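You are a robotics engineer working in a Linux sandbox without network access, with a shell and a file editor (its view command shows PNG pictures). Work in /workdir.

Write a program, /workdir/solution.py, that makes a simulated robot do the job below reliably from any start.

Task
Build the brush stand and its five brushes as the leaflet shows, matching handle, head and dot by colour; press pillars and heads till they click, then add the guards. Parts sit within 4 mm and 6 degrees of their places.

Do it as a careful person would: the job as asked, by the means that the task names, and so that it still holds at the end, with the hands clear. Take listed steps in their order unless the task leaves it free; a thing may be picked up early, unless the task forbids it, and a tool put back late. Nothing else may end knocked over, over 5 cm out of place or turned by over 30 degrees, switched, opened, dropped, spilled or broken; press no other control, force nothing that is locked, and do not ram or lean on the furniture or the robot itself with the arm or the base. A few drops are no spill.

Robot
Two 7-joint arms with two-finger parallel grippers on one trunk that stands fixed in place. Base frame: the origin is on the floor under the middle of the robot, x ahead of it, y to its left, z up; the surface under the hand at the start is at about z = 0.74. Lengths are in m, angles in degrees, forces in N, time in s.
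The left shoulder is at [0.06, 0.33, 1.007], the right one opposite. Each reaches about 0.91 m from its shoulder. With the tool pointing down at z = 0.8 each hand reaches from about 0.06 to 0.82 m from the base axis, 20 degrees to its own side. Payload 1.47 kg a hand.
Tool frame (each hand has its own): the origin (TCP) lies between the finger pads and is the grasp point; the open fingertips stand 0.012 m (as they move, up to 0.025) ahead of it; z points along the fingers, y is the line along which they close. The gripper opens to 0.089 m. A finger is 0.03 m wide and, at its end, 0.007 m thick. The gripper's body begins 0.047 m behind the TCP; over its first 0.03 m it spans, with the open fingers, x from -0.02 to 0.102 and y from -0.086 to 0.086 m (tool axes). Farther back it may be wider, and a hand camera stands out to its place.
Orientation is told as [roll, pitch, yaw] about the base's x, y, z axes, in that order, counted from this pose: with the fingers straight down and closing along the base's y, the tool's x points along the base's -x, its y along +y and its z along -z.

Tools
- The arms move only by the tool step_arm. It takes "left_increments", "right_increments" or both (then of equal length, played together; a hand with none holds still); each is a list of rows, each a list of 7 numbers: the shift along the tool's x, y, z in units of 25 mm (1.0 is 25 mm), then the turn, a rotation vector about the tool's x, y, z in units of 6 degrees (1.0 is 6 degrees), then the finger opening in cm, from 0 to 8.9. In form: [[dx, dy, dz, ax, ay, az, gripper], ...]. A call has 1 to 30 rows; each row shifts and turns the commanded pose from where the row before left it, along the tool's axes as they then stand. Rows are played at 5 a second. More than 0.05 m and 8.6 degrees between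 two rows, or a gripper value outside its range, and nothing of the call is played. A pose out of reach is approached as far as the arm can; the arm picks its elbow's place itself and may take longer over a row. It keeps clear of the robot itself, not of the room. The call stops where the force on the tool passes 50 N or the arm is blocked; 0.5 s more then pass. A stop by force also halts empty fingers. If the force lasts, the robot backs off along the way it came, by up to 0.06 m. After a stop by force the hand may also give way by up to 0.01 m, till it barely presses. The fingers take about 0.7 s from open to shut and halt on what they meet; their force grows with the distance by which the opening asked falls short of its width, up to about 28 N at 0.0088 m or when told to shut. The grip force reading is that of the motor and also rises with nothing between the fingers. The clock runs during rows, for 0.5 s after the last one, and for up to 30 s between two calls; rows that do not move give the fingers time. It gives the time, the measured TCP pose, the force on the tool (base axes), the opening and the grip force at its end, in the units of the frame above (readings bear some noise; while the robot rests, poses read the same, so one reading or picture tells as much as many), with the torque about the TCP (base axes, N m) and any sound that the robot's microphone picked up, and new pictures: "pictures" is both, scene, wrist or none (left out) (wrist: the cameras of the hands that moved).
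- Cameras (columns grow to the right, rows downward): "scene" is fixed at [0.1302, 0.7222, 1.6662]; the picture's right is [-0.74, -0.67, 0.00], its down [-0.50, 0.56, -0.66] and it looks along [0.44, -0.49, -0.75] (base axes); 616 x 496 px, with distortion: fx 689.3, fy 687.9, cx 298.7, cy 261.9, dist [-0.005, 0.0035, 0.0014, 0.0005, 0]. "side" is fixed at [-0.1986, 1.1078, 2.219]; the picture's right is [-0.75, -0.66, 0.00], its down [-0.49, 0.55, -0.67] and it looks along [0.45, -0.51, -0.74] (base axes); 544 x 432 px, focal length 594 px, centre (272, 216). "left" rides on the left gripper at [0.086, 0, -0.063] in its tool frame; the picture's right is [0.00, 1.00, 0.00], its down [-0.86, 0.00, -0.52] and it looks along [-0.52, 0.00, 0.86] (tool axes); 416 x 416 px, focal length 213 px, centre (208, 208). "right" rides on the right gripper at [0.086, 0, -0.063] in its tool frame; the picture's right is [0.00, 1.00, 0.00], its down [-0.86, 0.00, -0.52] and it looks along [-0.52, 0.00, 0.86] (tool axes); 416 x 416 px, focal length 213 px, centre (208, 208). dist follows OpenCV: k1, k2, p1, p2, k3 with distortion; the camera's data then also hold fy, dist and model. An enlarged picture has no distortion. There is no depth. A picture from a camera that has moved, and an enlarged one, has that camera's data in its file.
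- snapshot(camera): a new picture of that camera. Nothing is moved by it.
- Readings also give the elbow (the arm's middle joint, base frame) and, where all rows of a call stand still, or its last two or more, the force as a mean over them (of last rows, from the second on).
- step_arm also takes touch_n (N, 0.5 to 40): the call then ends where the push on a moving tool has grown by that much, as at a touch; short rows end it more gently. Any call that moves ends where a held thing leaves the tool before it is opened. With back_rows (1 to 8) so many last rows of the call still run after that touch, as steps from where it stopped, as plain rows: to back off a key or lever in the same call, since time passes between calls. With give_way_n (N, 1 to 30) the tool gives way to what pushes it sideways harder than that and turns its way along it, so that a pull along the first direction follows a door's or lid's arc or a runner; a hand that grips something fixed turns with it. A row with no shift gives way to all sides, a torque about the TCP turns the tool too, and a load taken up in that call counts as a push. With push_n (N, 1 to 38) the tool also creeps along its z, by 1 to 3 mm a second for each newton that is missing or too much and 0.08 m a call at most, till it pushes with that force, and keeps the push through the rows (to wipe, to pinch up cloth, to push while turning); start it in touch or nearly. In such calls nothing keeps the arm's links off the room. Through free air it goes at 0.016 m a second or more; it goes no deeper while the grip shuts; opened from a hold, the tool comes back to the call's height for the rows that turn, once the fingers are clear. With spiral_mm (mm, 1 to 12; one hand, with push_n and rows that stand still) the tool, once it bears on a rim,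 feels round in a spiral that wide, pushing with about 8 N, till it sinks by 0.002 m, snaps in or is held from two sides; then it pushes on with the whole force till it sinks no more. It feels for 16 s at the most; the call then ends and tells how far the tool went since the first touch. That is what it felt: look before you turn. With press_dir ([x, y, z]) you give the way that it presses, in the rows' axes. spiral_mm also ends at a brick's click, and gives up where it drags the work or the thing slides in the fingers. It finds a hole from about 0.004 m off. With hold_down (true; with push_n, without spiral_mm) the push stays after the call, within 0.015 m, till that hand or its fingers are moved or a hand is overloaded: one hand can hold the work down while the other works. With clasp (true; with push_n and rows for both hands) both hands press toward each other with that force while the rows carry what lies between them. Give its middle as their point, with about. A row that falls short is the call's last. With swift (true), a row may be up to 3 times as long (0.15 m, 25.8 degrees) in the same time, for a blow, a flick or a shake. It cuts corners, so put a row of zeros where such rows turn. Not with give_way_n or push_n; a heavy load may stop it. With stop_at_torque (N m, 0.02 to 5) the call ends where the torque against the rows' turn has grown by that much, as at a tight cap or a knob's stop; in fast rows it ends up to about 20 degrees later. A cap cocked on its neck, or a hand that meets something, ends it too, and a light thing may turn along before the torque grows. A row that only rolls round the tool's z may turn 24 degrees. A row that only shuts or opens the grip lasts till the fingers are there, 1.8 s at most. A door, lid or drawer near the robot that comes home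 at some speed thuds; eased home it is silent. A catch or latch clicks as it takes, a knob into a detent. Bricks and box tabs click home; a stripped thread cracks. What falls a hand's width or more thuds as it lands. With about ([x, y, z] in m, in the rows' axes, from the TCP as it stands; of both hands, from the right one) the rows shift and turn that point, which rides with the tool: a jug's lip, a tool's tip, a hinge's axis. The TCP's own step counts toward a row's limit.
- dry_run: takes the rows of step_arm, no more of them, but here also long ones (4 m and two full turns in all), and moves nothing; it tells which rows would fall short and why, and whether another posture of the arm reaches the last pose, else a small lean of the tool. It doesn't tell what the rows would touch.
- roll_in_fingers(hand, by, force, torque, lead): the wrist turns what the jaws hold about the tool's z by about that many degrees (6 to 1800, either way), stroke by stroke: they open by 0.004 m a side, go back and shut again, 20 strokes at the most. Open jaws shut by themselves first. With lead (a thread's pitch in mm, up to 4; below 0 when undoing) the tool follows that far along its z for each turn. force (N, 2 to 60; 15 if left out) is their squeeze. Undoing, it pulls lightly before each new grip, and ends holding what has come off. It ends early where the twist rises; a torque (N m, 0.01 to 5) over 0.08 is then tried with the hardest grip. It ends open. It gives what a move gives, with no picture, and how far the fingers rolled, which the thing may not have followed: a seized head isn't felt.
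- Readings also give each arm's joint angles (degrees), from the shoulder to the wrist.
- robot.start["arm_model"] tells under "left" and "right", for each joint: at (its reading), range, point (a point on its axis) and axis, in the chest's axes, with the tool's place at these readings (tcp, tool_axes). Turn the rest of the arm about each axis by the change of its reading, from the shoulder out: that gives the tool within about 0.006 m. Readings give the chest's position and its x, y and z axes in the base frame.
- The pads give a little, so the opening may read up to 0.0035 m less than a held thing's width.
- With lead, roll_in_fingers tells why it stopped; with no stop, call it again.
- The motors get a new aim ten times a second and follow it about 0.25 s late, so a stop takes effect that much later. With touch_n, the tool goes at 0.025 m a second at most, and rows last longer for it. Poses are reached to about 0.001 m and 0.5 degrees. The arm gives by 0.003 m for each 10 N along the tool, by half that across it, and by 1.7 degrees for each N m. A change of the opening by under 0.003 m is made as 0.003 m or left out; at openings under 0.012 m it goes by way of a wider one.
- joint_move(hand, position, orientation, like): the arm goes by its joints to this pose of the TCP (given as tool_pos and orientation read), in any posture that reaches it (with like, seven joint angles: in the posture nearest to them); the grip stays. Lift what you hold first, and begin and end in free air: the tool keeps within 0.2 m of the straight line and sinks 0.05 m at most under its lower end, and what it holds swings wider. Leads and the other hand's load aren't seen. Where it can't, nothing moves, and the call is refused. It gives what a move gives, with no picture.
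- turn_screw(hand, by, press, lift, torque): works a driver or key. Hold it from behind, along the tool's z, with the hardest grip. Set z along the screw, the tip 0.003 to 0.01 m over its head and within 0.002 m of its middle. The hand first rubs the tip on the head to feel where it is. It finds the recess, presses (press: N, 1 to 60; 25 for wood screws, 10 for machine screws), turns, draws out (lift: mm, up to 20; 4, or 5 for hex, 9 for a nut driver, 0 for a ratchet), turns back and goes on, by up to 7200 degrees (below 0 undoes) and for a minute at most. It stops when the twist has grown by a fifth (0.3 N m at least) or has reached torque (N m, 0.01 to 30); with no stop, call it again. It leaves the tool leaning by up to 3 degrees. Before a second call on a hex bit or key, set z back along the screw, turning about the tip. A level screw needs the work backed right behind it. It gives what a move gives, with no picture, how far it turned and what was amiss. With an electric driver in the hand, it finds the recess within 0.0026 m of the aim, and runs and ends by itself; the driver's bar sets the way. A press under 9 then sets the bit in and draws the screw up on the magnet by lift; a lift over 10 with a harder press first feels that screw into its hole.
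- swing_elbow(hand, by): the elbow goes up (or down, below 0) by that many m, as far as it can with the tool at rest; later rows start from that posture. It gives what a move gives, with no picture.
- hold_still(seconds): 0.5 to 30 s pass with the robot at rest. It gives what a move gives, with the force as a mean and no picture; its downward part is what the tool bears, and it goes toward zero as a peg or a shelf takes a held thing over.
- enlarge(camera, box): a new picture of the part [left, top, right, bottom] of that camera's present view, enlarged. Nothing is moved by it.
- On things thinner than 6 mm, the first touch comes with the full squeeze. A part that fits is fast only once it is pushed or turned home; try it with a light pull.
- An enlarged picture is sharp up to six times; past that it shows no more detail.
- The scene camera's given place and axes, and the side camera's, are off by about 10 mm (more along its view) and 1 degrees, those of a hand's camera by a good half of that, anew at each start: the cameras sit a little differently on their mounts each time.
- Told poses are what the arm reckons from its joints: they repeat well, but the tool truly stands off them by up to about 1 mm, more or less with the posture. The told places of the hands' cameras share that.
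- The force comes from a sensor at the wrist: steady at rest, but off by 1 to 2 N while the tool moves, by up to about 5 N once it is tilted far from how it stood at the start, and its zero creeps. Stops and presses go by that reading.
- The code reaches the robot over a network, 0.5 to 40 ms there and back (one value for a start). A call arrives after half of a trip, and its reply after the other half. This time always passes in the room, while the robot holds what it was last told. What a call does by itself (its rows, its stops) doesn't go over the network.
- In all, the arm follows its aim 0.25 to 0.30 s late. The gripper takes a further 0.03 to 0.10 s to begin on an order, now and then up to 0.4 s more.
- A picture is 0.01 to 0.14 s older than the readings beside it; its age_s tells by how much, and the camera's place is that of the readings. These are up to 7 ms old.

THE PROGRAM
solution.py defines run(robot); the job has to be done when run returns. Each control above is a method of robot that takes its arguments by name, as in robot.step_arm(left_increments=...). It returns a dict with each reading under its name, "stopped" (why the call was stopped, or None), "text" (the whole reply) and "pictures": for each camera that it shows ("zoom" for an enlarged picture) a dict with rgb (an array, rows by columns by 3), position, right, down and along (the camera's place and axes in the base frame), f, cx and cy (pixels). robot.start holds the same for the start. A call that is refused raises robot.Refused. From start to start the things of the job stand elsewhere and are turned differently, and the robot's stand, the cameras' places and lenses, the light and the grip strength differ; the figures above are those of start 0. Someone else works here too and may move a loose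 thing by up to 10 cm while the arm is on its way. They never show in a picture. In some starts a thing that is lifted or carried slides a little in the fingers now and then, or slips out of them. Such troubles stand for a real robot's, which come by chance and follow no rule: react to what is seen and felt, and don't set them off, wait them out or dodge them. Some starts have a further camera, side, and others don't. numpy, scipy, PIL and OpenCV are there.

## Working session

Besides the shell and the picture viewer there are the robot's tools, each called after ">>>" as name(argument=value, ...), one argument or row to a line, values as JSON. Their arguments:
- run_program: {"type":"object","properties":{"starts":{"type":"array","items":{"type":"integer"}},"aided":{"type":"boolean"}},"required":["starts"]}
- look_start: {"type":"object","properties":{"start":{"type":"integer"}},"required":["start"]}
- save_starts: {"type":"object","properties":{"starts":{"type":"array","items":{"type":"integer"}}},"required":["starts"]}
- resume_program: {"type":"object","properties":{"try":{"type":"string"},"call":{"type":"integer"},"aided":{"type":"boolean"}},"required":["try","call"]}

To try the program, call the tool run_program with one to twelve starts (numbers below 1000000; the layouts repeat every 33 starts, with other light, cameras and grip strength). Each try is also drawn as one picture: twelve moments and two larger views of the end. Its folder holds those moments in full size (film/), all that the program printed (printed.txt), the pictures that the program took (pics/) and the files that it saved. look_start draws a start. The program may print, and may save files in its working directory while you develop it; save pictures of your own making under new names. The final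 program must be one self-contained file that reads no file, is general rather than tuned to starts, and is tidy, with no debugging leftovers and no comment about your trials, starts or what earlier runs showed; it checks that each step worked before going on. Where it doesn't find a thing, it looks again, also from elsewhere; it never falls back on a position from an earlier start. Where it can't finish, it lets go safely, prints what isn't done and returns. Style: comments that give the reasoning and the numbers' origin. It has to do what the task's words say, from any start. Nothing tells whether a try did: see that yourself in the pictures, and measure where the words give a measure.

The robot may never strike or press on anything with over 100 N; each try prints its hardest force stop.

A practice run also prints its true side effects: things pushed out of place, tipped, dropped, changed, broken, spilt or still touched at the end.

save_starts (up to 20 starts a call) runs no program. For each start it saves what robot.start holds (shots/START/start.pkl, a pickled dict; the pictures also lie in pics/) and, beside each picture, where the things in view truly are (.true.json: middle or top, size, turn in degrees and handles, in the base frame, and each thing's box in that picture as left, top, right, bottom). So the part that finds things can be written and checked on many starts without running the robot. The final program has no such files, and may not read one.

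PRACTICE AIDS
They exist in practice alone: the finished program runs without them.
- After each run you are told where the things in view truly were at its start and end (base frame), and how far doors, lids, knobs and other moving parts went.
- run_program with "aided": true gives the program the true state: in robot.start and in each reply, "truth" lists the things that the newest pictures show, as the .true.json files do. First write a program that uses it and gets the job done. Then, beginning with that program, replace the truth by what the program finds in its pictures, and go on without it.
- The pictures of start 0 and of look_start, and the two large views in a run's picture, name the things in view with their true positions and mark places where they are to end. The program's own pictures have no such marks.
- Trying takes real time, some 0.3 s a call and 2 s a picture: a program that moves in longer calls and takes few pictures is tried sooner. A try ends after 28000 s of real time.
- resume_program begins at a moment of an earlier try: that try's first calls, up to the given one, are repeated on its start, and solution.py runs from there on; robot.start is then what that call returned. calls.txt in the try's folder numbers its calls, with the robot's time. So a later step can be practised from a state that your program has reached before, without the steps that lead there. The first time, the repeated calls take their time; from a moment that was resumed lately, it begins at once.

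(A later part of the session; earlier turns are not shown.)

>>> run_program(
  starts=[1,2,3,5,6,7,8,9,10,11,12,15],
  aided=true,
)

```text
start 1: the program ran to its end; ended at 750 s after 539 calls; force stops 0; side effects: none; picture: runs/019_start1/film.png
truly, at the start (base frame, m): brush stand base middle [0.695, 0.099, 0.752], turned 21.0 degrees; holder plate middle [0.723, 0.406, 0.756], turned -91.0 degrees; pink brush handle middle [0.575, 0.409, 0.788], turned -91.0 degrees; clear brush guard middle [0.684, -0.087, 0.764], turned -92.0 degrees; teal brush handle middle [0.573, 0.305, 0.788], turned -91.0 degrees; clear brush guard middle [0.682, -0.139, 0.764], turned -92.0 degrees; yellow brush handle middle [0.577, 0.513, 0.788], turned -91.0 degrees; clear brush guard middle [0.68, -0.191, 0.764], turned -92.0 degrees; purple brush handle middle [0.574, 0.357, 0.788], turned -91.0 degrees; clear brush guard middle [0.678, -0.243, 0.764], turned -92.0 degrees; orange brush handle middle [0.576, 0.461, 0.788], turned -91.0 degrees; clear brush guard middle [0.676, -0.295, 0.764], turned -92.0 degrees; stand pillar middle [0.648, 0.447, 0.766], turned -91.0 degrees; stand pillar middle [0.646, 0.367, 0.766], turned -91.0 degrees; pink blending brush head middle [0.588, -0.24, 0.767], turned -92.0 degrees; teal flat top brush head middle [0.594, -0.084, 0.762], turned -92.0 degrees
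truly, at the end (base frame, m): brush stand base middle [0.594, 0.078, 0.752], turned -49.0 degrees; holder plate middle [0.594, 0.079, 0.795], turned -49.0 degrees; pink brush handle middle [0.545, 0.134, 0.792], turned -123.0 degrees; clear brush guard middle [0.593, 0.079, 0.858], turned -125.0 degrees; teal brush handle middle [0.57, 0.107, 0.792], turned -111.0 degrees; clear brush guard middle [0.619, 0.051, 0.857], turned -119.0 degrees; yellow brush handle middle [0.594, 0.079, 0.792], turned -138.0 degrees; clear brush guard middle [0.643, 0.024, 0.857], turned -118.0 degrees; purple brush handle middle [0.619, 0.051, 0.792], turned -119.0 degrees; clear brush guard middle [0.546, 0.134, 0.857], turned -6.0 degrees; orange brush handle middle [0.643, 0.023, 0.792], turned -132.0 degrees; clear brush guard middle [0.569, 0.107, 0.857], turned -105.0 degrees; stand pillar middle [0.66, 0.003, 0.779], turned -131.0 degrees; stand pillar middle [0.528, 0.153, 0.779], turned -116.0 degrees; pink blending brush head middle [0.545, 0.134, 0.851], turned -9.0 degrees; teal flat top brush head middle [0.57, 0.107, 0.846], turned -125.0 degrees
21guards the guard is not where it was seen
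The brush stand is built.

start 2: the program ran to its end; ended at 692 s after 497 calls; force stops 0; side effects: none; picture: runs/019_start2/film.png
truly, at the start (base frame, m): brush stand base middle [0.537, 0.024, 0.752], turned -107.0 degrees; holder plate middle [0.761, 0.33, 0.756], turned -95.0 degrees; pink brush handle middle [0.614, 0.342, 0.788], turned -95.0 degrees; clear brush guard middle [0.65, -0.19, 0.764], turned -85.0 degrees; teal brush handle middle [0.605, 0.239, 0.788], turned -95.0 degrees; clear brush guard middle [0.655, -0.242, 0.764], turned -85.0 degrees; yellow brush handle middle [0.623, 0.446, 0.788], turned -95.0 degrees; clear brush guard middle [0.659, -0.294, 0.764], turned -85.0 degrees; purple brush handle middle [0.609, 0.291, 0.788], turned -95.0 degrees; clear brush guard middle [0.663, -0.346, 0.764], turned -85.0 degrees; orange brush handle middle [0.618, 0.394, 0.788], turned -95.0 degrees; clear brush guard middle [0.667, -0.397, 0.764], turned -85.0 degrees; stand pillar middle [0.689, 0.376, 0.766], turned -95.0 degrees; stand pillar middle [0.682, 0.296, 0.766], turned -95.0 degrees; pink blending brush head middle [0.573, -0.353, 0.767], turned -85.0 degrees; teal flat top brush head middle [0.561, -0.197, 0.762], turned -85.0 degrees
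truly, at the end (base frame, m): brush stand base middle [0.536, 0.024, 0.752], turned -107.0 degrees; holder plate middle [0.536, 0.024, 0.795], turned -107.0 degrees; pink brush handle middle [0.558, 0.095, 0.792], turned -117.0 degrees; clear brush guard middle [0.536, 0.023, 0.858], turned -63.0 degrees; teal brush handle middle [0.547, 0.059, 0.792], turned -115.0 degrees; clear brush guard middle [0.557, 0.095, 0.858], turned -53.0 degrees; yellow brush handle middle [0.537, 0.024, 0.792], turned -139.0 degrees; clear brush guard middle [0.546, 0.059, 0.857], turned -50.0 degrees; purple brush handle middle [0.525, -0.011, 0.792], turned -129.0 degrees; clear brush guard middle [0.525, -0.012, 0.857], turned -50.0 degrees; orange brush handle middle [0.515, -0.047, 0.792], turned -141.0 degrees; clear brush guard middle [0.515, -0.048, 0.858], turned -42.0 degrees; stand pillar middle [0.507, -0.072, 0.779], turned -141.0 degrees; stand pillar middle [0.565, 0.12, 0.779], turned -115.0 degrees; pink blending brush head middle [0.558, 0.095, 0.852], turned -40.0 degrees; teal flat top brush head middle [0.547, 0.059, 0.846], turned -62.0 degrees
The brush stand is built.

start 3: the program ran to its end; ended at 730 s after 535 calls; force stops 0; side effects: none; picture: runs/019_start3/film.png
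truly, at the start (base frame, m): brush stand base middle [0.649, 0.159, 0.752], turned -20.0 degrees; holder plate middle [0.762, 0.441, 0.756], turned -93.0 degrees; pink brush handle middle [0.614, 0.448, 0.788], turned -93.0 degrees; clear brush guard middle [0.746, -0.054, 0.764], turned -103.0 degrees; teal brush handle middle [0.609, 0.344, 0.788], turned -93.0 degrees; clear brush guard middle [0.735, -0.105, 0.764], turned -103.0 degrees; yellow brush handle middle [0.619, 0.552, 0.788], turned -93.0 degrees; clear brush guard middle [0.723, -0.156, 0.764], turned -103.0 degrees; purple brush handle middle [0.612, 0.396, 0.788], turned -93.0 degrees; clear brush guard middle [0.711, -0.206, 0.764], turned -103.0 degrees; orange brush handle middle [0.617, 0.5, 0.788], turned -93.0 degrees; clear brush guard middle [0.7, -0.257, 0.764], turned -103.0 degrees; stand pillar middle [0.688, 0.484, 0.766], turned -93.0 degrees; stand pillar middle [0.684, 0.404, 0.766], turned -93.0 degrees; pink blending brush head middle [0.624, -0.186, 0.767], turned -103.0 degrees; teal flat top brush head middle [0.659, -0.034, 0.762], turned -103.0 degrees
truly, at the end (base frame, m): brush stand base middle [0.628, 0.12, 0.752], turned -50.0 degrees; holder plate middle [0.628, 0.12, 0.795], turned -50.0 degrees; pink brush handle middle [0.58, 0.176, 0.792], turned -121.0 degrees; clear brush guard middle [0.652, 0.091, 0.858], turned -139.0 degrees; teal brush handle middle [0.604, 0.148, 0.792], turned -113.0 degrees; clear brush guard middle [0.58, 0.176, 0.858], turned -27.0 degrees; yellow brush handle middle [0.629, 0.12, 0.792], turned -131.0 degrees; clear brush guard middle [0.676, 0.063, 0.858], turned -130.0 degrees; purple brush handle middle [0.652, 0.091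, 0.792], turned -124.0 degrees; clear brush guard middle [0.629, 0.12, 0.857], turned -125.0 degrees; orange brush handle middle [0.675, 0.063, 0.792], turned -133.0 degrees; clear brush guard middle [0.603, 0.147, 0.858], turned -18.0 degrees; stand pillar middle [0.692, 0.043, 0.779], turned -130.0 degrees; stand pillar middle [0.564, 0.196, 0.779], turned -114.0 degrees; pink blending brush head middle [0.58, 0.176, 0.851], turned -23.0 degrees; teal flat top brush head middle [0.604, 0.148, 0.846], turned -39.0 degrees
The brush stand is built.

start 5: the program ran to its end; ended at 708 s after 523 calls; force stops 0; side effects: none; picture: runs/019_start5/film.png
truly, at the start (base frame, m): brush stand base middle [0.698, 0.028, 0.752], turned 142.0 degrees; holder plate middle [0.767, 0.291, 0.756], turned -92.0 degrees; pink brush handle middle [0.619, 0.295, 0.788], turned -92.0 degrees; clear brush guard middle [0.641, -0.14, 0.764], turned -90.0 degrees; teal brush handle middle [0.616, 0.191, 0.788], turned -92.0 degrees; clear brush guard middle [0.641, -0.192, 0.764], turned -90.0 degrees; yellow brush handle middle [0.622, 0.399, 0.788], turned -92.0 degrees; clear brush guard middle [0.641, -0.244, 0.764], turned -90.0 degrees; purple brush handle middle [0.617, 0.243, 0.788], turned -92.0 degrees; clear brush guard middle [0.641, -0.296, 0.764], turned -90.0 degrees; orange brush handle middle [0.62, 0.347, 0.788], turned -92.0 degrees; clear brush guard middle [0.641, -0.348, 0.764], turned -90.0 degrees; stand pillar middle [0.692, 0.333, 0.766], turned -92.0 degrees; stand pillar middle [0.69, 0.253, 0.766], turned -92.0 degrees; pink blending brush head middle [0.551, -0.296, 0.767], turned -90.0 degrees; teal flat top brush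 head middle [0.551, -0.14, 0.762], turned -90.0 degrees
truly, at the end (base frame, m): brush stand base middle [0.528, 0.029, 0.752], turned 82.0 degrees; holder plate middle [0.528, 0.029, 0.795], turned -98.0 degrees; pink brush handle middle [0.518, -0.045, 0.792], turned -128.0 degrees; clear brush guard middle [0.528, 0.028, 0.858], turned -66.0 degrees; teal brush handle middle [0.523, -0.008, 0.792], turned -112.0 degrees; clear brush guard middle [0.533, 0.066, 0.857], turned -59.0 degrees; yellow brush handle middle [0.528, 0.028, 0.792], turned -180.0 degrees; clear brush guard middle [0.537, 0.101, 0.857], turned -52.0 degrees; purple brush handle middle [0.534, 0.066, 0.792], turned -112.0 degrees; clear brush guard middle [0.522, -0.009, 0.857], turned -49.0 degrees; orange brush handle middle [0.538, 0.102, 0.792], turned -122.0 degrees; clear brush guard middle [0.517, -0.045, 0.858], turned -41.0 degrees; stand pillar middle [0.542, 0.128, 0.779], turned -116.0 degrees; stand pillar middle [0.514, -0.07, 0.779], turned -124.0 degrees; pink blending brush head middle [0.518, -0.045, 0.851], turned -48.0 degrees; teal flat top brush head middle [0.523, -0.008, 0.846], turned -64.0 degrees
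The brush stand is built.

start 6: the program ran to its end; ended at 721 s after 522 calls; force stops 0; side effects: none; picture: runs/019_start6/film.png
truly, at the start (base frame, m): brush stand base middle [0.675, -0.105, 0.752], turned 164.0 degrees; holder plate middle [0.811, 0.232, 0.756], turned -82.0 degrees; pink brush handle middle [0.664, 0.211, 0.788], turned -82.0 degrees; clear brush guard middle [0.721, -0.28, 0.764], turned -85.0 degrees; teal brush handle middle [0.68, 0.108, 0.788], turned -82.0 degrees; clear brush guard middle [0.726, -0.332, 0.764], turned -85.0 degrees; yellow brush handle middle [0.649, 0.314, 0.788], turned -82.0 degrees; clear brush guard middle [0.731, -0.384, 0.764], turned -85.0 degrees; purple brush handle middle [0.672, 0.159, 0.788], turned -82.0 degrees; clear brush guard middle [0.736, -0.435, 0.764], turned -85.0 degrees; orange brush handle middle [0.657, 0.262, 0.788], turned -82.0 degrees; clear brush guard middle [0.74, -0.487, 0.764], turned -85.0 degrees; stand pillar middle [0.73, 0.261, 0.766], turned -82.0 degrees; stand pillar middle [0.741, 0.182, 0.766], turned -82.0 degrees; pink blending brush head middle [0.646, -0.444, 0.767], turned -85.0 degrees; teal flat top brush head middle [0.631, -0.288, 0.762], turned -85.0 degrees
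truly, at the end (base frame, m): brush stand base middle [0.655, -0.056, 0.752], turned -126.0 degrees; holder plate middle [0.655, -0.056, 0.795], turned -126.0 degrees; pink brush handle middle [0.698, 0.004, 0.792], turned -98.0 degrees; clear brush guard middle [0.655, -0.056, 0.857], turned -64.0 degrees; teal brush handle middle [0.677, -0.026, 0.792], turned -92.0 degrees; clear brush guard middle [0.676, -0.026, 0.857], turned -59.0 degrees; yellow brush handle middle [0.655, -0.056, 0.792], turned -115.0 degrees; clear brush guard middle [0.698, 0.004, 0.858], turned -52.0 degrees; purple brush handle middle [0.633, -0.086, 0.792], turned -101.0 degrees; clear brush guard middle [0.634, -0.086, 0.857], turned -53.0 degrees; orange brush handle middle [0.612, -0.116, 0.792], turned -113.0 degrees; clear brush guard middle [0.611, -0.117, 0.858], turned -51.0 degrees; stand pillar middle [0.596, -0.137, 0.779], turned -117.0 degrees; stand pillar middle [0.714, 0.025, 0.779], turned -95.0 degrees; pink blending brush head middle [0.698, 0.004, 0.851], turned -47.0 degrees; teal flat top brush head middle [0.677, -0.026, 0.846], turned -62.0 degrees
The brush stand is built.

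start 7: the program ran to its end; ended at 704 s after 527 calls; force stops 0; side effects: none; picture: runs/019_start7/film.png
truly, at the start (base frame, m): brush stand base middle [0.602, 0.056, 0.752], turned 158.0 degrees; holder plate middle [0.733, 0.318, 0.756], turned -101.0 degrees; pink brush handle middle [0.588, 0.347, 0.788], turned -101.0 degrees; clear brush guard middle [0.684, -0.157, 0.764], turned -97.0 degrees; teal brush handle middle [0.568, 0.245, 0.788], turned -101.0 degrees; clear brush guard middle [0.678, -0.208, 0.764], turned -97.0 degrees; yellow brush handle middle [0.609, 0.449, 0.788], turned -101.0 degrees; clear brush guard middle [0.672, -0.26, 0.764], turned -97.0 degrees; purple brush handle middle [0.578, 0.296, 0.788], turned -101.0 degrees; clear brush guard middle [0.665, -0.312, 0.764], turned -97.0 degrees; orange brush handle middle [0.599, 0.398, 0.788], turned -101.0 degrees; clear brush guard middle [0.659, -0.363, 0.764], turned -97.0 degrees; stand pillar middle [0.667, 0.372, 0.766], turned -101.0 degrees; stand pillar middle [0.651, 0.294, 0.766], turned -101.0 degrees; pink blending brush head middle [0.576, -0.301, 0.767], turned -97.0 degrees; teal flat top brush head middle [0.594, -0.146, 0.762], turned -97.0 degrees
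truly, at the end (base frame, m): brush stand base middle [0.561, 0.055, 0.752], turned 118.0 degrees; holder plate middle [0.561, 0.055, 0.795], turned -62.0 degrees; pink brush handle middle [0.596, -0.01, 0.792], turned -134.0 degrees; clear brush guard middle [0.561, 0.054, 0.857], turned -30.0 degrees; teal brush handle middle [0.578, 0.022, 0.792], turned -122.0 degrees; clear brush guard middle [0.543, 0.087, 0.857], turned -27.0 degrees; yellow brush handle middle [0.561, 0.055, 0.792], turned -143.0 degrees; clear brush guard middle [0.526, 0.121, 0.858], turned -27.0 degrees; purple brush handle middle [0.544, 0.088, 0.792], turned -123.0 degrees; clear brush guard middle [0.578, 0.021, 0.857], turned -20.0 degrees; orange brush handle middle [0.526, 0.121, 0.792], turned -133.0 degrees; clear brush guard middle [0.596, -0.011, 0.857], turned -23.0 degrees; stand pillar middle [0.514, 0.143, 0.779], turned -127.0 degrees; stand pillar middle [0.608, -0.033, 0.779], turned -133.0 degrees; pink blending brush head middle [0.596, -0.01, 0.851], turned -23.0 degrees; teal flat top brush head middle [0.578, 0.022, 0.846], turned -36.0 degrees
The brush stand is built.

start 8: the program ran to its end; ended at 722 s after 531 calls; force stops 0; side effects: none; picture: runs/019_start8/film.png
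truly, at the start (base frame, m): brush stand base middle [0.655, 0.014, 0.752], turned -163.0 degrees; holder plate middle [0.75, 0.288, 0.756], turned -84.0 degrees; pink brush handle middle [0.603, 0.272, 0.788], turned -84.0 degrees; clear brush guard middle [0.683, -0.229, 0.764], turned -96.0 degrees; teal brush handle middle [0.614, 0.169, 0.788], turned -84.0 degrees; clear brush guard middle [0.678, -0.281, 0.764], turned -96.0 degrees; yellow brush handle middle [0.591, 0.376, 0.788], turned -84.0 degrees; clear brush guard middle [0.672, -0.332, 0.764], turned -96.0 degrees; purple brush handle middle [0.608, 0.22, 0.788], turned -84.0 degrees; clear brush guard middle [0.667, -0.384, 0.764], turned -96.0 degrees; orange brush handle middle [0.597, 0.324, 0.788], turned -84.0 degrees; clear brush guard middle [0.662, -0.436, 0.764], turned -96.0 degrees; stand pillar middle [0.67, 0.32, 0.766], turned -84.0 degrees; stand pillar middle [0.678, 0.24, 0.766], turned -84.0 degrees; pink blending brush head middle [0.577, -0.375, 0.767], turned -96.0 degrees; teal flat top brush head middle [0.593, -0.22, 0.762], turned -96.0 degrees
truly, at the end (base frame, m): brush stand base middle [0.574, -0.023, 0.752], turned -114.0 degrees; holder plate middle [0.574, -0.023, 0.795], turned -114.0 degrees; pink brush handle middle [0.604, 0.045, 0.792], turned -105.0 degrees; clear brush guard middle [0.574, -0.023, 0.858], turned -74.0 degrees; teal brush handle middle [0.589, 0.011, 0.792], turned -98.0 degrees; clear brush guard middle [0.588, 0.011, 0.858], turned -68.0 degrees; yellow brush handle middle [0.574, -0.023, 0.792], turned -123.0 degrees; clear brush guard middle [0.604, 0.045, 0.857], turned -62.0 degrees; purple brush handle middle [0.56, -0.057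, 0.792], turned -112.0 degrees; clear brush guard middle [0.56, -0.057, 0.858], turned -62.0 degrees; orange brush handle middle [0.544, -0.091, 0.792], turned -125.0 degrees; clear brush guard middle [0.543, -0.091, 0.858], turned -54.0 degrees; stand pillar middle [0.534, -0.115, 0.779], turned -123.0 degrees; stand pillar middle [0.614, 0.068, 0.779], turned -102.0 degrees; pink blending brush head middle [0.604, 0.045, 0.851], turned -57.0 degrees; teal flat top brush head middle [0.589, 0.011, 0.846], turned -74.0 degrees
The brush stand is built.

start 9: the program ran to its end; ended at 692 s after 500 calls; force stops 0; side effects: none; picture: runs/019_start9/film.png
truly, at the start (base frame, m): brush stand base middle [0.544, 0.14, 0.752], turned 134.0 degrees; holder plate middle [0.687, 0.426, 0.756], turned -95.0 degrees; pink brush handle middle [0.539, 0.439, 0.788], turned -95.0 degrees; clear brush guard middle [0.639, -0.035, 0.764], turned -93.0 degrees; teal brush handle middle [0.53, 0.335, 0.788], turned -95.0 degrees; clear brush guard middle [0.636, -0.086, 0.764], turned -93.0 degrees; yellow brush handle middle [0.549, 0.542, 0.788], turned -95.0 degrees; clear brush guard middle [0.634, -0.138, 0.764], turned -93.0 degrees; purple brush handle middle [0.535, 0.387, 0.788], turned -95.0 degrees; clear brush guard middle [0.631, -0.19, 0.764], turned -93.0 degrees; orange brush handle middle [0.544, 0.491, 0.788], turned -95.0 degrees; clear brush guard middle [0.628, -0.242, 0.764], turned -93.0 degrees; stand pillar middle [0.615, 0.472, 0.766], turned -95.0 degrees; stand pillar middle [0.607, 0.393, 0.766], turned -95.0 degrees; pink blending brush head middle [0.541, -0.186, 0.767], turned -93.0 degrees; teal flat top brush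 head middle [0.549, -0.03, 0.762], turned -93.0 degrees
truly, at the end (base frame, m): brush stand base middle [0.544, 0.12, 0.752], turned 134.0 degrees; holder plate middle [0.544, 0.12, 0.795], turned -46.0 degrees; pink brush handle middle [0.595, 0.067, 0.792], turned -133.0 degrees; clear brush guard middle [0.569, 0.095, 0.857], turned -130.0 degrees; teal brush handle middle [0.57, 0.094, 0.792], turned -121.0 degrees; clear brush guard middle [0.493, 0.172, 0.857], turned -21.0 degrees; yellow brush handle middle [0.544, 0.12, 0.792], turned -142.0 degrees; clear brush guard middle [0.595, 0.067, 0.857], turned -120.0 degrees; purple brush handle middle [0.519, 0.147, 0.792], turned -124.0 degrees; clear brush guard middle [0.519, 0.146, 0.858], turned -11.0 degrees; orange brush handle middle [0.493, 0.173, 0.792], turned -133.0 degrees; clear brush guard middle [0.544, 0.12, 0.858], turned -109.0 degrees; stand pillar middle [0.475, 0.192, 0.779], turned -127.0 degrees; stand pillar middle [0.614, 0.048, 0.779], turned -128.0 degrees; pink blending brush head middle [0.595, 0.067, 0.851], turned -116.0 degrees; teal flat top brush head middle [0.57, 0.094, 0.846], turned -136.0 degrees
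The brush stand is built.

start 10: the program ran to its end; ended at 743 s after 544 calls; force stops 0; side effects: none; picture: runs/019_start10/film.png
truly, at the start (base frame, m): brush stand base middle [0.655, -0.06, 0.752], turned -21.0 degrees; holder plate middle [0.8, 0.318, 0.756], turned -79.0 degrees; pink brush handle middle [0.655, 0.29, 0.788], turned -79.0 degrees; clear brush guard middle [0.717, -0.182, 0.764], turned -89.0 degrees; teal brush handle middle [0.675, 0.188, 0.788], turned -79.0 degrees; clear brush guard middle [0.718, -0.234, 0.764], turned -89.0 degrees; yellow brush handle middle [0.635, 0.392, 0.788], turned -79.0 degrees; clear brush guard middle [0.719, -0.286, 0.764], turned -89.0 degrees; purple brush handle middle [0.665, 0.239, 0.788], turned -79.0 degrees; clear brush guard middle [0.72, -0.338, 0.764], turned -89.0 degrees; orange brush handle middle [0.645, 0.341, 0.788], turned -79.0 degrees; clear brush guard middle [0.722, -0.39, 0.764], turned -89.0 degrees; stand pillar middle [0.718, 0.343, 0.766], turned -79.0 degrees; stand pillar middle [0.733, 0.264, 0.766], turned -79.0 degrees; pink blending brush head middle [0.631, -0.34, 0.767], turned -89.0 degrees; teal flat top brush head middle [0.627, -0.184, 0.762], turned -89.0 degrees
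truly, at the end (base frame, m): brush stand base middle [0.594, 0.0, 0.752], turned -100.0 degrees; holder plate middle [0.594, 0.0, 0.795], turned -100.0 degrees; pink brush handle middle [0.608, 0.073, 0.792], turned -101.0 degrees; clear brush guard middle [0.594, -0.001, 0.857], turned -60.0 degrees; teal brush handle middle [0.6, 0.037, 0.792], turned -95.0 degrees; clear brush guard middle [0.608, 0.072, 0.857], turned -56.0 degrees; yellow brush handle middle [0.595, 0.0, 0.792], turned -116.0 degrees; clear brush guard middle [0.6, 0.037, 0.858], turned -48.0 degrees; purple brush handle middle [0.587, -0.036, 0.792], turned -105.0 degrees; clear brush guard middle [0.587, -0.037, 0.857], turned -44.0 degrees; orange brush handle middle [0.581, -0.073, 0.792], turned -158.0 degrees; clear brush guard middle [0.581, -0.073, 0.857], turned -42.0 degrees; stand pillar middle [0.577, -0.099, 0.779], turned -120.0 degrees; stand pillar middle [0.612, 0.098, 0.779], turned -97.0 degrees; pink blending brush head middle [0.607, 0.073, 0.851], turned -46.0 degrees; teal flat top brush head middle [0.6, 0.037, 0.846], turned -60.0 degrees
The brush stand is built.

start 11: the program ran to its end; ended at 717 s after 523 calls; force stops 0; side effects: none; picture: runs/019_start11/film.png
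truly, at the start (base frame, m): brush stand base middle [0.739, -0.004, 0.752], turned 147.0 degrees; holder plate middle [0.782, 0.264, 0.756], turned -102.0 degrees; pink brush handle middle [0.638, 0.295, 0.788], turned -102.0 degrees; clear brush guard middle [0.71, -0.173, 0.764], turned -93.0 degrees; teal brush handle middle [0.616, 0.193, 0.788], turned -102.0 degrees; clear brush guard middle [0.707, -0.225, 0.764], turned -93.0 degrees; yellow brush handle middle [0.66, 0.397, 0.788], turned -102.0 degrees; clear brush guard middle [0.704, -0.277, 0.764], turned -93.0 degrees; purple brush handle middle [0.627, 0.244, 0.788], turned -102.0 degrees; clear brush guard middle [0.701, -0.329, 0.764], turned -93.0 degrees; orange brush handle middle [0.649, 0.346, 0.788], turned -102.0 degrees; clear brush guard middle [0.699, -0.38, 0.764], turned -93.0 degrees; stand pillar middle [0.716, 0.319, 0.766], turned -102.0 degrees; stand pillar middle [0.7, 0.241, 0.766], turned -102.0 degrees; pink blending brush head middle [0.612, -0.324, 0.767], turned -93.0 degrees; teal flat top brush head middle [0.62, -0.168, 0.762], turned -93.0 degrees
truly, at the end (base frame, m): brush stand base middle [0.567, 0.004, 0.752], turned 87.0 degrees; holder plate middle [0.567, 0.004, 0.795], turned -93.0 degrees; pink brush handle middle [0.563, -0.07, 0.792], turned -138.0 degrees; clear brush guard middle [0.567, 0.004, 0.857], turned -58.0 degrees; teal brush handle middle [0.565, -0.033, 0.792], turned -123.0 degrees; clear brush guard middle [0.567, 0.04, 0.857], turned -52.0 degrees; yellow brush handle middle [0.568, 0.004, 0.792], turned -148.0 degrees; clear brush guard middle [0.569, 0.077, 0.858], turned -50.0 degrees; purple brush handle middle [0.568, 0.04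, 0.792], turned -122.0 degrees; clear brush guard middle [0.565, -0.033, 0.857], turned -43.0 degrees; orange brush handle middle [0.57, 0.078, 0.792], turned -133.0 degrees; clear brush guard middle [0.562, -0.07, 0.858], turned -36.0 degrees; stand pillar middle [0.572, 0.104, 0.779], turned -125.0 degrees; stand pillar middle [0.563, -0.096, 0.779], turned -138.0 degrees; pink blending brush head middle [0.563, -0.07, 0.851], turned -61.0 degrees; teal flat top brush head middle [0.565, -0.033, 0.846], turned -57.0 degrees
The brush stand is built.

start 12: the program ran to its end; ended at 752 s after 549 calls; force stops 0; side effects: none; picture: runs/019_start12/film.png
truly, at the start (base frame, m): brush stand base middle [0.72, 0.084, 0.752], turned 29.0 degrees; holder plate middle [0.809, 0.412, 0.756], turned -81.0 degrees; pink brush handle middle [0.663, 0.388, 0.788], turned -81.0 degrees; clear brush guard middle [0.747, -0.113, 0.764], turned -98.0 degrees; teal brush handle middle [0.68, 0.285, 0.788], turned -81.0 degrees; clear brush guard middle [0.739, -0.164, 0.764], turned -98.0 degrees; yellow brush handle middle [0.646, 0.491, 0.788], turned -81.0 degrees; clear brush guard middle [0.731, -0.215, 0.764], turned -98.0 degrees; purple brush handle middle [0.671, 0.337, 0.788], turned -81.0 degrees; clear brush guard middle [0.724, -0.267, 0.764], turned -98.0 degrees; orange brush handle middle [0.655, 0.439, 0.788], turned -81.0 degrees; clear brush guard middle [0.716, -0.318, 0.764], turned -98.0 degrees; stand pillar middle [0.728, 0.439, 0.766], turned -81.0 degrees; stand pillar middle [0.741, 0.36, 0.766], turned -81.0 degrees; pink blending brush head middle [0.635, -0.254, 0.767], turned -98.0 degrees; teal flat top brush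 head middle [0.657, -0.099, 0.762], turned -98.0 degrees
truly, at the end (base frame, m): brush stand base middle [0.587, 0.08, 0.752], turned 90.0 degrees; holder plate middle [0.587, 0.08, 0.795], turned -90.0 degrees; pink brush handle middle [0.587, 0.005, 0.792], turned -115.0 degrees; clear brush guard middle [0.587, 0.079, 0.857], turned -63.0 degrees; teal brush handle middle [0.587, 0.043, 0.792], turned -105.0 degrees; clear brush guard middle [0.586, 0.117, 0.857], turned -62.0 degrees; yellow brush handle middle [0.587, 0.079, 0.792], turned -121.0 degrees; clear brush guard middle [0.586, 0.153, 0.857], turned -56.0 degrees; purple brush handle middle [0.587, 0.117, 0.792], turned -103.0 degrees; clear brush guard middle [0.586, 0.043, 0.857], turned -54.0 degrees; orange brush handle middle [0.587, 0.153, 0.792], turned -109.0 degrees; clear brush guard middle [0.587, 0.006, 0.857], turned -50.0 degrees; stand pillar middle [0.587, 0.18, 0.779], turned -105.0 degrees; stand pillar middle [0.587, -0.02, 0.779], turned -116.0 degrees; pink blending brush head middle [0.587, 0.005, 0.851], turned -53.0 degrees; teal flat top brush head middle [0.587, 0.043, 0.846], turned -69.0 degrees
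04base the base is not where it was
The brush stand is built.

start 15: the program ran to its end; ended at 706 s after 522 calls; force stops 0; side effects: none; picture: runs/019_start15/film.png
truly, at the start (base frame, m): brush stand base middle [0.762, 0.061, 0.752], turned 162.0 degrees; holder plate middle [0.845, 0.338, 0.756], turned -100.0 degrees; pink brush handle middle [0.699, 0.363, 0.788], turned -100.0 degrees; clear brush guard middle [0.739, -0.109, 0.764], turned -80.0 degrees; teal brush handle middle [0.681, 0.261, 0.788], turned -100.0 degrees; clear brush guard middle [0.748, -0.16, 0.764], turned -80.0 degrees; yellow brush handle middle [0.717, 0.466, 0.788], turned -100.0 degrees; clear brush guard middle [0.757, -0.211, 0.764], turned -80.0 degrees; purple brush handle middle [0.69, 0.312, 0.788], turned -100.0 degrees; clear brush guard middle [0.767, -0.263, 0.764], turned -80.0 degrees; orange brush handle middle [0.708, 0.414, 0.788], turned -100.0 degrees; clear brush guard middle [0.776, -0.314, 0.764], turned -80.0 degrees; stand pillar middle [0.777, 0.39, 0.766], turned -100.0 degrees; stand pillar middle [0.763, 0.311, 0.766], turned -100.0 degrees; pink blending brush head middle [0.678, -0.279, 0.767], turned -80.0 degrees; teal flat top brush head middle [0.65, -0.125, 0.762], turned -80.0 degrees
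truly, at the end (base frame, m): brush stand base middle [0.643, 0.04, 0.752], turned 103.0 degrees; holder plate middle [0.643, 0.04, 0.795], turned -77.0 degrees; pink brush handle middle [0.659, -0.032, 0.792], turned -131.0 degrees; clear brush guard middle [0.642, 0.04, 0.857], turned -31.0 degrees; teal brush handle middle [0.651, 0.004, 0.792], turned -124.0 degrees; clear brush guard middle [0.633, 0.076, 0.857], turned -28.0 degrees; yellow brush handle middle [0.642, 0.04, 0.792], turned -138.0 degrees; clear brush guard middle [0.625, 0.111, 0.858], turned -22.0 degrees; purple brush handle middle [0.634, 0.076, 0.792], turned -122.0 degrees; clear brush guard middle [0.651, 0.004, 0.857], turned -21.0 degrees; orange brush handle middle [0.626, 0.112, 0.792], turned -128.0 degrees; clear brush guard middle [0.659, -0.033, 0.858], turned -14.0 degrees; stand pillar middle [0.62, 0.137, 0.779], turned -123.0 degrees; stand pillar middle [0.665, -0.058, 0.779], turned -131.0 degrees; pink blending brush head middle [0.659, -0.032, 0.851], turned -18.0 degrees; teal flat top brush head middle [0.651, 0.004, 0.846], turned -37.0 degrees
The brush stand is built.
```

```bash
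cd /workdir && python st.py 019; awk '/STEP 21/,/STEP 22/' runs/019_start1/log.txt | cut -c1-220 | grep -v "^   " | head -20
```

```text
019_start1 TROUBLE 21guards the guard is not where it was seen
019_start10 INSERT 12handles False gap 20.5
019_start10 INSERT 12handles False gap 14.0
019_start12 TROUBLE 04base the base is not where it was
find_board    BASE           24 score [0.72 0.74 0.76] start9:01camera |d|  err [1.49 7.81 9.61]
find_board    PLATE          17 score [0.19 0.23 0.78] start1:21guards |d|  err [ 0.94  2.32 16.84]
find_board    TRAY           48 score [0.65 0.69 0.78] start12:01camera |d|  err 
find_part     GUARD          61 score [0.37 0.38 0.4 ] start5:18guards |d|  err [102.83 104.32 156.66]
find_part     HANDLE         84 score [0.33 0.36 0.42] start5:11handles |d|  err [0.92 1.8  2.42]
find_part     HEAD           60 score [0.26 0.29 0.36] start3:16heads |d|  err [0.87 1.69 1.87]
find_part     PILLAR         24 score [0.24 0.24 0.27] start10:05pillars |d|  err [73.15 80.3  81.52]
find_part     PLATE          24 score [0.77 0.78 0.79] start3:05pillars |d|  err [0.83 2.1  2.22]
fit_part      GUARD          60 score [0.25 0.28 0.31] start8:20guards |d| [0.5  1.43] err [1.37 2.09 2.47]
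fit_part      HANDLE         60 score [0.44 0.48 0.54] start9:12handles |d| [0.56 1.53] err [1.02 2.01 2.6 ]
fit_part      HEAD           60 score [0.42 0.45 0.51] start3:17heads |d| [0.64 1.49] err [0.78 1.24 1.3 ]
fit_part      PILLAR         24 score [0.53 0.57 0.62] start3:06pillars |d| [0.48 1.39] err [0.83 2.21 2.38]
fit_plate     BASE           12 score [0.58 0.63 0.68] start6:07plate |d| [0.5  1.55] err [0.94 1.33 2.01]
fit_plate     PLATE          12 score [0.55 0.57 0.57] start6:07plate |d| [0.57 0.78] err [0.84 2.05 2.43]
see_held_part GUARD          60 score [0.26 0.31 0.35] start15:19guards |d| [0.5  1.64] err [1.32 1.92 2.34] dz [-1.   -0.61  0.    0.61  2.3 ] ez [-1.1  -0.15  1.1 ]
see_held_part HEAD           60 score [0.3  0.36 0.41] start3:13heads |d| [0.59 1.73] err [1.11 1.56 2.02] dz [-3.1  -0.81  0.    1.    2.9 ] ez [-1.5  -0.05  3.  ]
see_held_part PILLAR         24 score [0.44 0.45 0.49] start5:05pillars |d| [0.32 1.2 ] err [0.9  2.   2.83] dz [-0.8  -0.4   0.15  0.84  1.2 ] ez [-0.9  0.   1.3]
see_held_part WHOLE_HANDLE   69 score [0.12 0.27 0.36] start10:12handles |d| [0.36 1.34] err [0.85 1.53 2.38] dz [-11.8   -4.26   0.1    0.92   1.5 ] ez [-1.   0.4 20.5]
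see_target    HANDLE         60 score [0.47 0.51 0.56] start3:17heads |d| [0.54 2.95] err [0.71 1.15 1.68]
see_target    HEAD           60 score [0.37 0.42 0.48] start3:22guards |d| [0.71 1.92] err [0.86 1.28 1.41]
see_target    HOLE           62 score [0.33 0.58 0.66] start10:12handles |d| [0.36 1.  ] err 
see_target    PEG            24 score [0.51 0.54 0.57] start15:05pillars |d| [0.38 1.58] err 
set_base      BASE           12 score [0.04 0.72 0.75] start12:04base |d| [0.54 1.28] err [ 1.1   2.14 72.54]
share_work    PLATE          24 score [0.15 0.15 0.48] start1:03plate |d| [ 87.88 145.52] err [222.74 658.85 676.8 ]
take_part     GUARD          61 score [0.02 0.36 0.38] start1:21guards |d| [ 0.92 10.16] err [ 1.14  1.75 47.37]
take_part     HANDLE         60 score [0.4  0.44 0.49] start3:09handles |d| [0.31 1.04] err [0.81 1.88 2.34]
take_part     HEAD           60 score [0.38 0.44 0.49] start12:16heads |d| [0.82 1.7 ] err [0.95 1.59 1.79]
take_part     PILLAR         24 score [0.33 0.34 0.35] start5:05pillars |d| [0.31 0.85] err [0.84 1.78 2.24]
take_plate    PLATE          12 score [0.73 0.73 0.77] start3:07plate |d| [0.32 1.24] err [0.9 1.5 2.2]
down pillars 24 [0.7  0.9  1.25 3.42 5.6 ]
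off 218 [0.  0.2 0.5 0.9 1.4]
pillars 24 [-7.8  -5.75 -0.5   0.5   1.5 ]
down plate 12 [-0.3  -0.1   0.3   0.77  0.8 ]
down handles 62 [-0.7  -0.1   0.4   4.13 25.4 ]
handles 62 [-0.7  -0.1   0.3   1.29 20.5 ]
down heads 60 [ 4.7   5.9   7.    8.21 10.2 ]
heads 60 [-4.8  -2.01 -0.55  1.12  3.9 ]
down guards 60 [-1.8  -1.21 -0.7   0.    0.4 ]
guards 60 [-1.8  -1.21 -0.7   0.    0.4 ]
STEP 21guards t 639.6
FIT find_part GUARD 0.41 [ 0.6764 -0.2943  0.744 ] 0.0 d [  25.8 -105.2    0. ] vs truth -3.6 -103.3 0.0 tilt 0 [(0.4, 0), (0.4, 51), (0.38, 207), (0.38, 207), (0.37, 207), (0.36, 155), (0.36, 103), (0.36, 155)]
FOUND guard [ 0.6818 -0.1387  0.744 ] vs truth -0.2 0.3 0.0 tilt 0
LEAN 0
  LOOK 088_21guards_take_part call 479
FIT take_part GUARD 0.02 [ 0.69   -0.1447  0.744 ] 0.0 d [ 8.2 -6.   0. ] vs truth 10.0 46.3 0.0 tilt 0 
TROUBLE 21guards the guard is not where it was seen
  LOOK 089_21guards_find_board call 483
FIT find_board PLATE 0.22 [0.6097 0.0729 0.798 ] 131.4 d [15.4 -6.   0. ] vs truth 15.7 -6.1 0.0 yaw 0.4 tilt 0 
  LOOK 090_21guards_find_board call 486
FIT find_board PLATE 0.25 [0.5942 0.0797 0.798 ] -49.0 d [   0.  -119.3    0. ] vs truth 0.2 0.7 0.0 yaw 0.0 tilt 0 
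  LOOK 091_21guards_find_board call 489
FIT find_board PLATE 0.24 [0.5942 0.0799 0.798 ] -49.0 d [-1.00e-01  1.21e+02  0.00e+00] vs truth 0.2 0.9 0.0 yaw 0.0 tilt 0 
  LOOK 092_21guards_find_board call 492
FIT find_board PLATE 0.19 [0.5945 0.0802 0.798 ] -49.6 d [-99.7   1.3   0. ] vs truth 0.5 1.2 0.0 yaw -0.6 tilt 0 
  LOOK 093_21guards_find_board call 495
FIT find_board PLATE 0.25 [0.5941 0.0792 0.798 ] 130.9 d [99.8  0.3  0. ] vs truth 0.1 0.2 0.0 yaw -0.1 tilt 0 
STEP 21guards t 675.7
  LOOK 094_21guards_find_part call 498
  LOOK 095_21guards_find_part call 501
```

View /workdir/runs/019_start12/film.png

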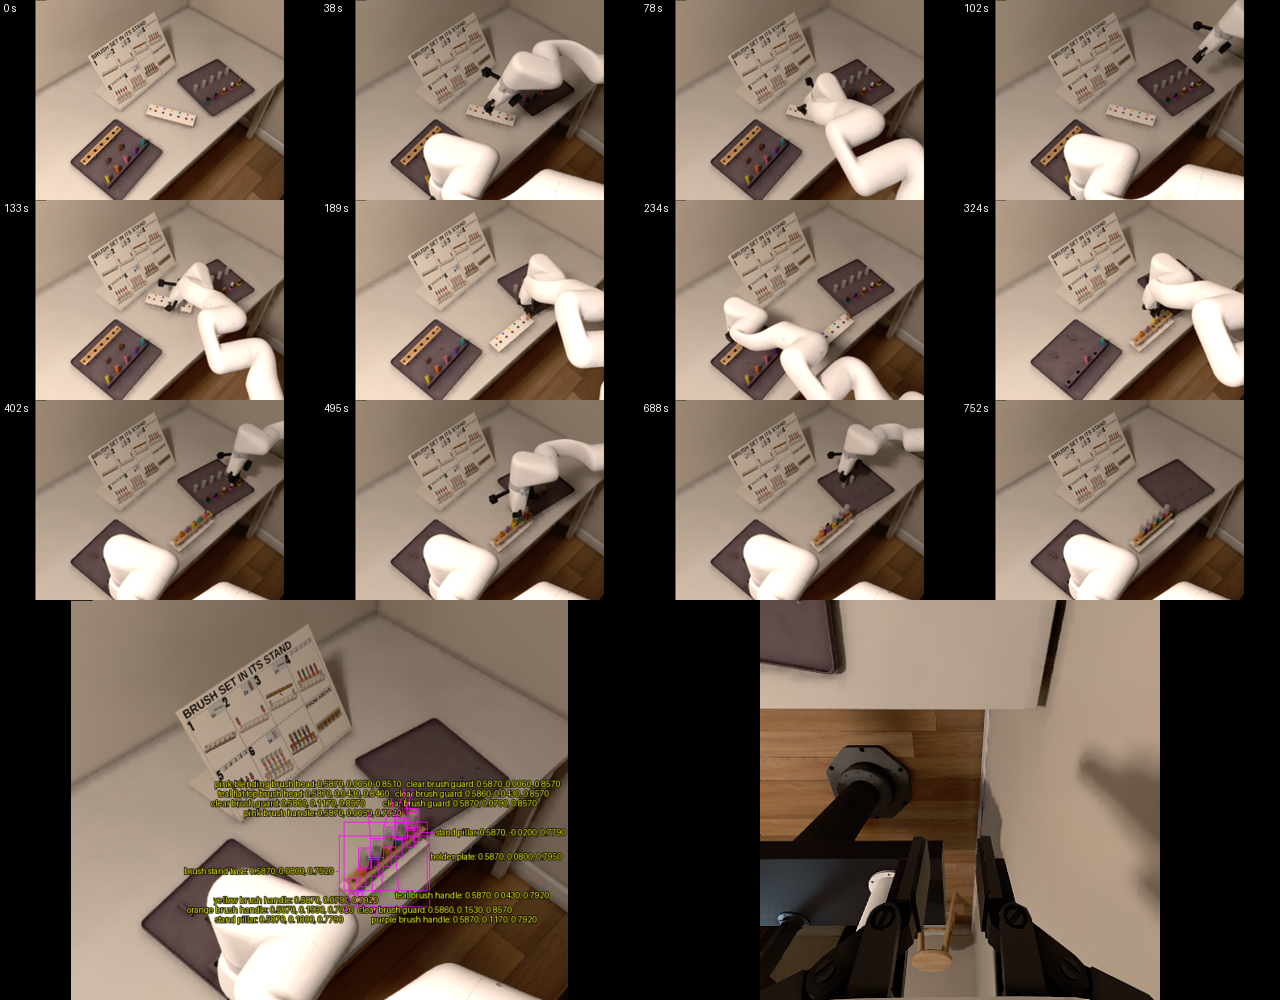

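```bash
cd /workdir && grep "FOUND guard\|take_part GUARD" runs/019_start1/log.txt | cut -c1-200; awk '/STEP 12/,/STEP 13/' runs/019_start10/log.txt | cut -c1-200; grep -h "DOWN.*handles" runs/019*/log.txt | awk '$3>3' 
```

```text
FOUND guard [ 0.6764 -0.2943  0.744 ] vs truth 0.4 0.7 0.0 tilt 0
FIT take_part GUARD 0.43 [ 0.677  -0.2949  0.744 ] 0.0 d [ 0.6 -0.6  0. ] vs truth 1.0 0.1 0.0 tilt 0 
FOUND guard [ 0.6783 -0.2424  0.744 ] vs truth 0.3 0.6 0.0 tilt 0
FIT take_part GUARD 0.38 [ 0.679 -0.243  0.744] 0.0 d [ 0.7 -0.6  0. ] vs truth 1.0 -0.0 0.0 tilt 0 
FOUND guard [ 0.6837 -0.0871  0.744 ] vs truth -0.3 -0.1 0.0 tilt 0
FIT take_part GUARD 0.41 [ 0.6849 -0.087   0.744 ] 0.0 d [1.2 0.1 0. ] vs truth 0.9 -0.0 0.0 tilt 0 
FOUND guard [ 0.6818 -0.1387  0.744 ] vs truth -0.2 0.3 0.0 tilt 0
FIT take_part GUARD 0.02 [ 0.69   -0.1447  0.744 ] 0.0 d [ 8.2 -6.   0. ] vs truth 10.0 46.3 0.0 tilt 0 
FOUND guard [ 0.7562 -0.1328  0.744 ] vs truth 0.2 0.2 0.0 tilt 0
FIT take_part GUARD 0.43 [ 0.7572 -0.1329  0.744 ] 0.0 d [ 1.  -0.1  0. ] vs truth 1.2 0.1 0.0 tilt 0 
FOUND guard [ 0.6804 -0.1904  0.744 ] vs truth 0.4 0.6 0.0 tilt 0
FIT take_part GUARD 0.39 [ 0.6811 -0.1908  0.744 ] 0.0 d [ 0.7 -0.4  0. ] vs truth 1.1 0.2 0.0 tilt 0 
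STEP 12handles t 352.1
FIT find_part HANDLE 0.42 [0.6455 0.3411 0.744 ] 0.0 d [-68.8  40.8   0. ] vs truth 0.5 0.1 0.0 tilt 0 [(0.19, 175), (0.18, 175), (0.17, 159), (0.17, 130), (0.16, 131), (0.15, 142), (0.14, 127), (0.14
FOUND handle [0.6455 0.3411 0.744 ] vs truth 0.5 0.1 0.0 tilt 0
LEAN 0
   248 travel l 356.2 [0.6457, 0.341, 0.8716] [0.1, 0.0, -178.9] F [-0.1, 0.4, 0.4] w 0.0289  
  LOOK 051_12handles_take_part call 250
FIT take_part HANDLE 0.58 [0.6455 0.3411 0.744 ] 0.0 d [0. 0. 0.] vs truth 0.5 0.1 0.0 tilt 0 
   251 settle l 358.3 [0.6449, 0.3417, 0.8638] [0.1, -0.1, -178.9] F [-0.1, 0.4, 0.3] w 0.0289  
   252 settle l 359.3 [0.6455, 0.3412, 0.8632] [0.1, 0.0, -178.9] F [-0.2, 0.2, 0.2] w 0.0289  
   253 lower l 361.3 [0.6453, 0.3411, 0.8288] [0.1, -0.1, -178.9] F [-0.1, 0.4, 0.3] w 0.0289  
  lowered -0.2
   254 grip l 362.3 [0.6454, 0.341, 0.829] [0.1, -0.1, -178.9] F [-0.1, 0.5, 0.6] w 0.0129  
   255 take_part l 363.5 [0.6454, 0.3408, 0.8494] [0.1, -0.1, -178.9] F [-0.2, 0.5, -0.1] w 0.0129  
   256 travel l 367.5 [0.5824, -0.0732, 0.909] [0.2, 0.2, 142.2] F [0.0, 0.5, 0.5] w 0.0129  
  LOOK 052_12handles_see_held_part call 258
FIT see_held_part WHOLE_HANDLE 0.41 [ 0.5833 -0.0729  0.8255] 0.0 d [0.6 0.7 1.5] vs truth 1.3 -0.9 2.5 tilt 0 
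  LOOK 053_12handles_see_target call 260
FIT see_target HOLE 0.61 [ 0.581  -0.0724  0.798 ] 0.0 d [-0.7  0.2  0. ]  
   261 settle l 370.7 [0.5793, -0.0717, 0.8848] [0.2, 0.1, 142.2] F [-0.2, 0.5, 0.0] w 0.0129  
   262 lower l 372.8 [0.5803, -0.0718, 0.8563] [0.2, 0.0, 142.2] F [0.0, 0.4, -0.1] w 0.0129 stopped in row 8 (left hand): the force on the tool changed by as much as was asked; the commanded pose now
  lowered 29.4
DOWN 12handles 25.4 off 0.9
   263 grip l 373.8 [0.5793, -0.0726, 0.8565] [0.2, 0.0, 142.2] F [-0.1, 0.4, 0.1] w 0.0166  
   264 grip l 374.8 [0.5793, -0.0726, 0.8565] [0.2, 0.0, 142.2] F [-0.2, 0.5, 0.2] w 0.0081  
  LOOK 054_12handles_see_held_part call 266
FIT see_held_part WHOLE_HANDLE 0.16 [ 0.5811 -0.0728  0.7685] 0.0 d [ 0.2  0.3 -5.1] vs truth 0.1 0.2 20.5 tilt 1 
INSERT 12handles False gap 20.5
   267 travel l 378.1 [0.5795, -0.0717, 0.9113] [0.2, 0.0, 142.2] F [-0.1, 0.6, -0.4] w 0.0081  
  LOOK 055_12handles_see_held_part call 269
FIT see_held_part WHOLE_HANDLE 0.19 [ 0.5808 -0.0724  0.8191] 0.0 d [-0.4 -0.6 -4.2] vs truth -0.2 -0.4 16.1 tilt 1 
  LOOK 056_12handles_see_target call 271
FIT see_target HOLE 0.33 [ 0.5817 -0.0729  0.798 ] 0.0 d [ 0.7 -0.5  0. ]  
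   272 settle l 381.3 [0.5802, -0.0723, 0.8941] [0.2, 0.0, 142.2] F [-0.1, 0.5, -0.2] w 0.0081  
   273 lower l 383.9 [0.5806, -0.0728, 0.8564] [0.2, 0.1, 142.2] F [0.2, 0.2, 0.6] w 0.0081 stopped in row 10 (left hand): the force on the tool changed by as much as was asked; the commanded pose now
  lowered 20.1
DOWN 12handles 16.1 off 0.6
   274 grip l 384.9 [0.5805, -0.0728, 0.8563] [0.2, 0.1, 142.2] F [-0.1, 0.4, 0.2] w 0.0166  
   275 grip l 385.9 [0.5805, -0.0728, 0.8564] [0.2, 0.1, 142.2] F [-0.1, 0.5, 0.3] w 0.0081  
  LOOK 057_12handles_see_held_part call 277
FIT see_held_part WHOLE_HANDLE 0.12 [ 0.582  -0.0737  0.762 ] 0.0 d [-0.2 -0.2 -2.1] vs truth 1.0 -0.7 14.0 tilt 0 
INSERT 12handles False gap 14.0
   278 travel l 389.1 [0.5798, -0.0719, 0.917] [0.2, 0.1, 142.2] F [-0.1, 0.5, -0.3] w 0.0081  
  LOOK 058_12handles_see_held_part call 280
FIT see_held_part WHOLE_HANDLE 0.36 [ 0.5813 -0.0728  0.8108] 0.0 d [  0.    0.  -11.8] vs truth 0.3 -0.8 1.8 tilt 0 
  LOOK 059_12handles_see_target call 282
FIT see_target HOLE 0.41 [ 0.5821 -0.0729  0.798 ] 0.0 d [0.4 0.  0. ]  
   283 settle l 392.3 [0.5821, -0.0729, 0.9082] [0.2, 0.1, 142.2] F [-0.1, 0.5, 0.1] w 0.0081  
   284 settle l 393.5 [0.5815, -0.0727, 0.9087] [0.2, 0.1, 142.2] F [-0.3, 0.4, 0.1] w 0.0081  
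   285 lower l 396.6 [0.5812, -0.0727, 0.8561] [0.3, 0.0, 142.2] F [0.1, 0.4, 0.9] w 0.0081 stopped in row 12 (left hand): the force on the tool changed by as much as was asked; the commanded pose now
  lowered 5.7
DOWN 12handles 1.7 off 0.3
INSERT 12handles True gap 1.7
   286 grip l 397.6 [0.5811, -0.0727, 0.856] [0.2, 0.0, 142.2] F [-0.1, 0.5, 0.2] w 0.0148  
   287 rise l 398.6 [0.5811, -0.0726, 0.9039] [0.3, 0.0, 142.2] F [-0.3, 0.4, -0.1] w 0.0148  
  LOOK 060_12handles_fit_part call 289
FIT fit_part HANDLE 0.49 [ 0.5812 -0.0726  0.748 ] 0.0 d [-0.9  0.3  0. ] vs truth 0.2 0.4 0.0 tilt 0 
STEP 13heads t 399.7
DOWN 11handles 6.5 off 0.7
DOWN 12handles 25.4 off 0.9
DOWN 12handles 16.1 off 0.6
DOWN 08handles 4.4 off 0.1
DOWN 12handles 6.3 off 0.1
DOWN 09handles 6.6 off 0.7
DOWN 11handles 6.9 off 0.7
```

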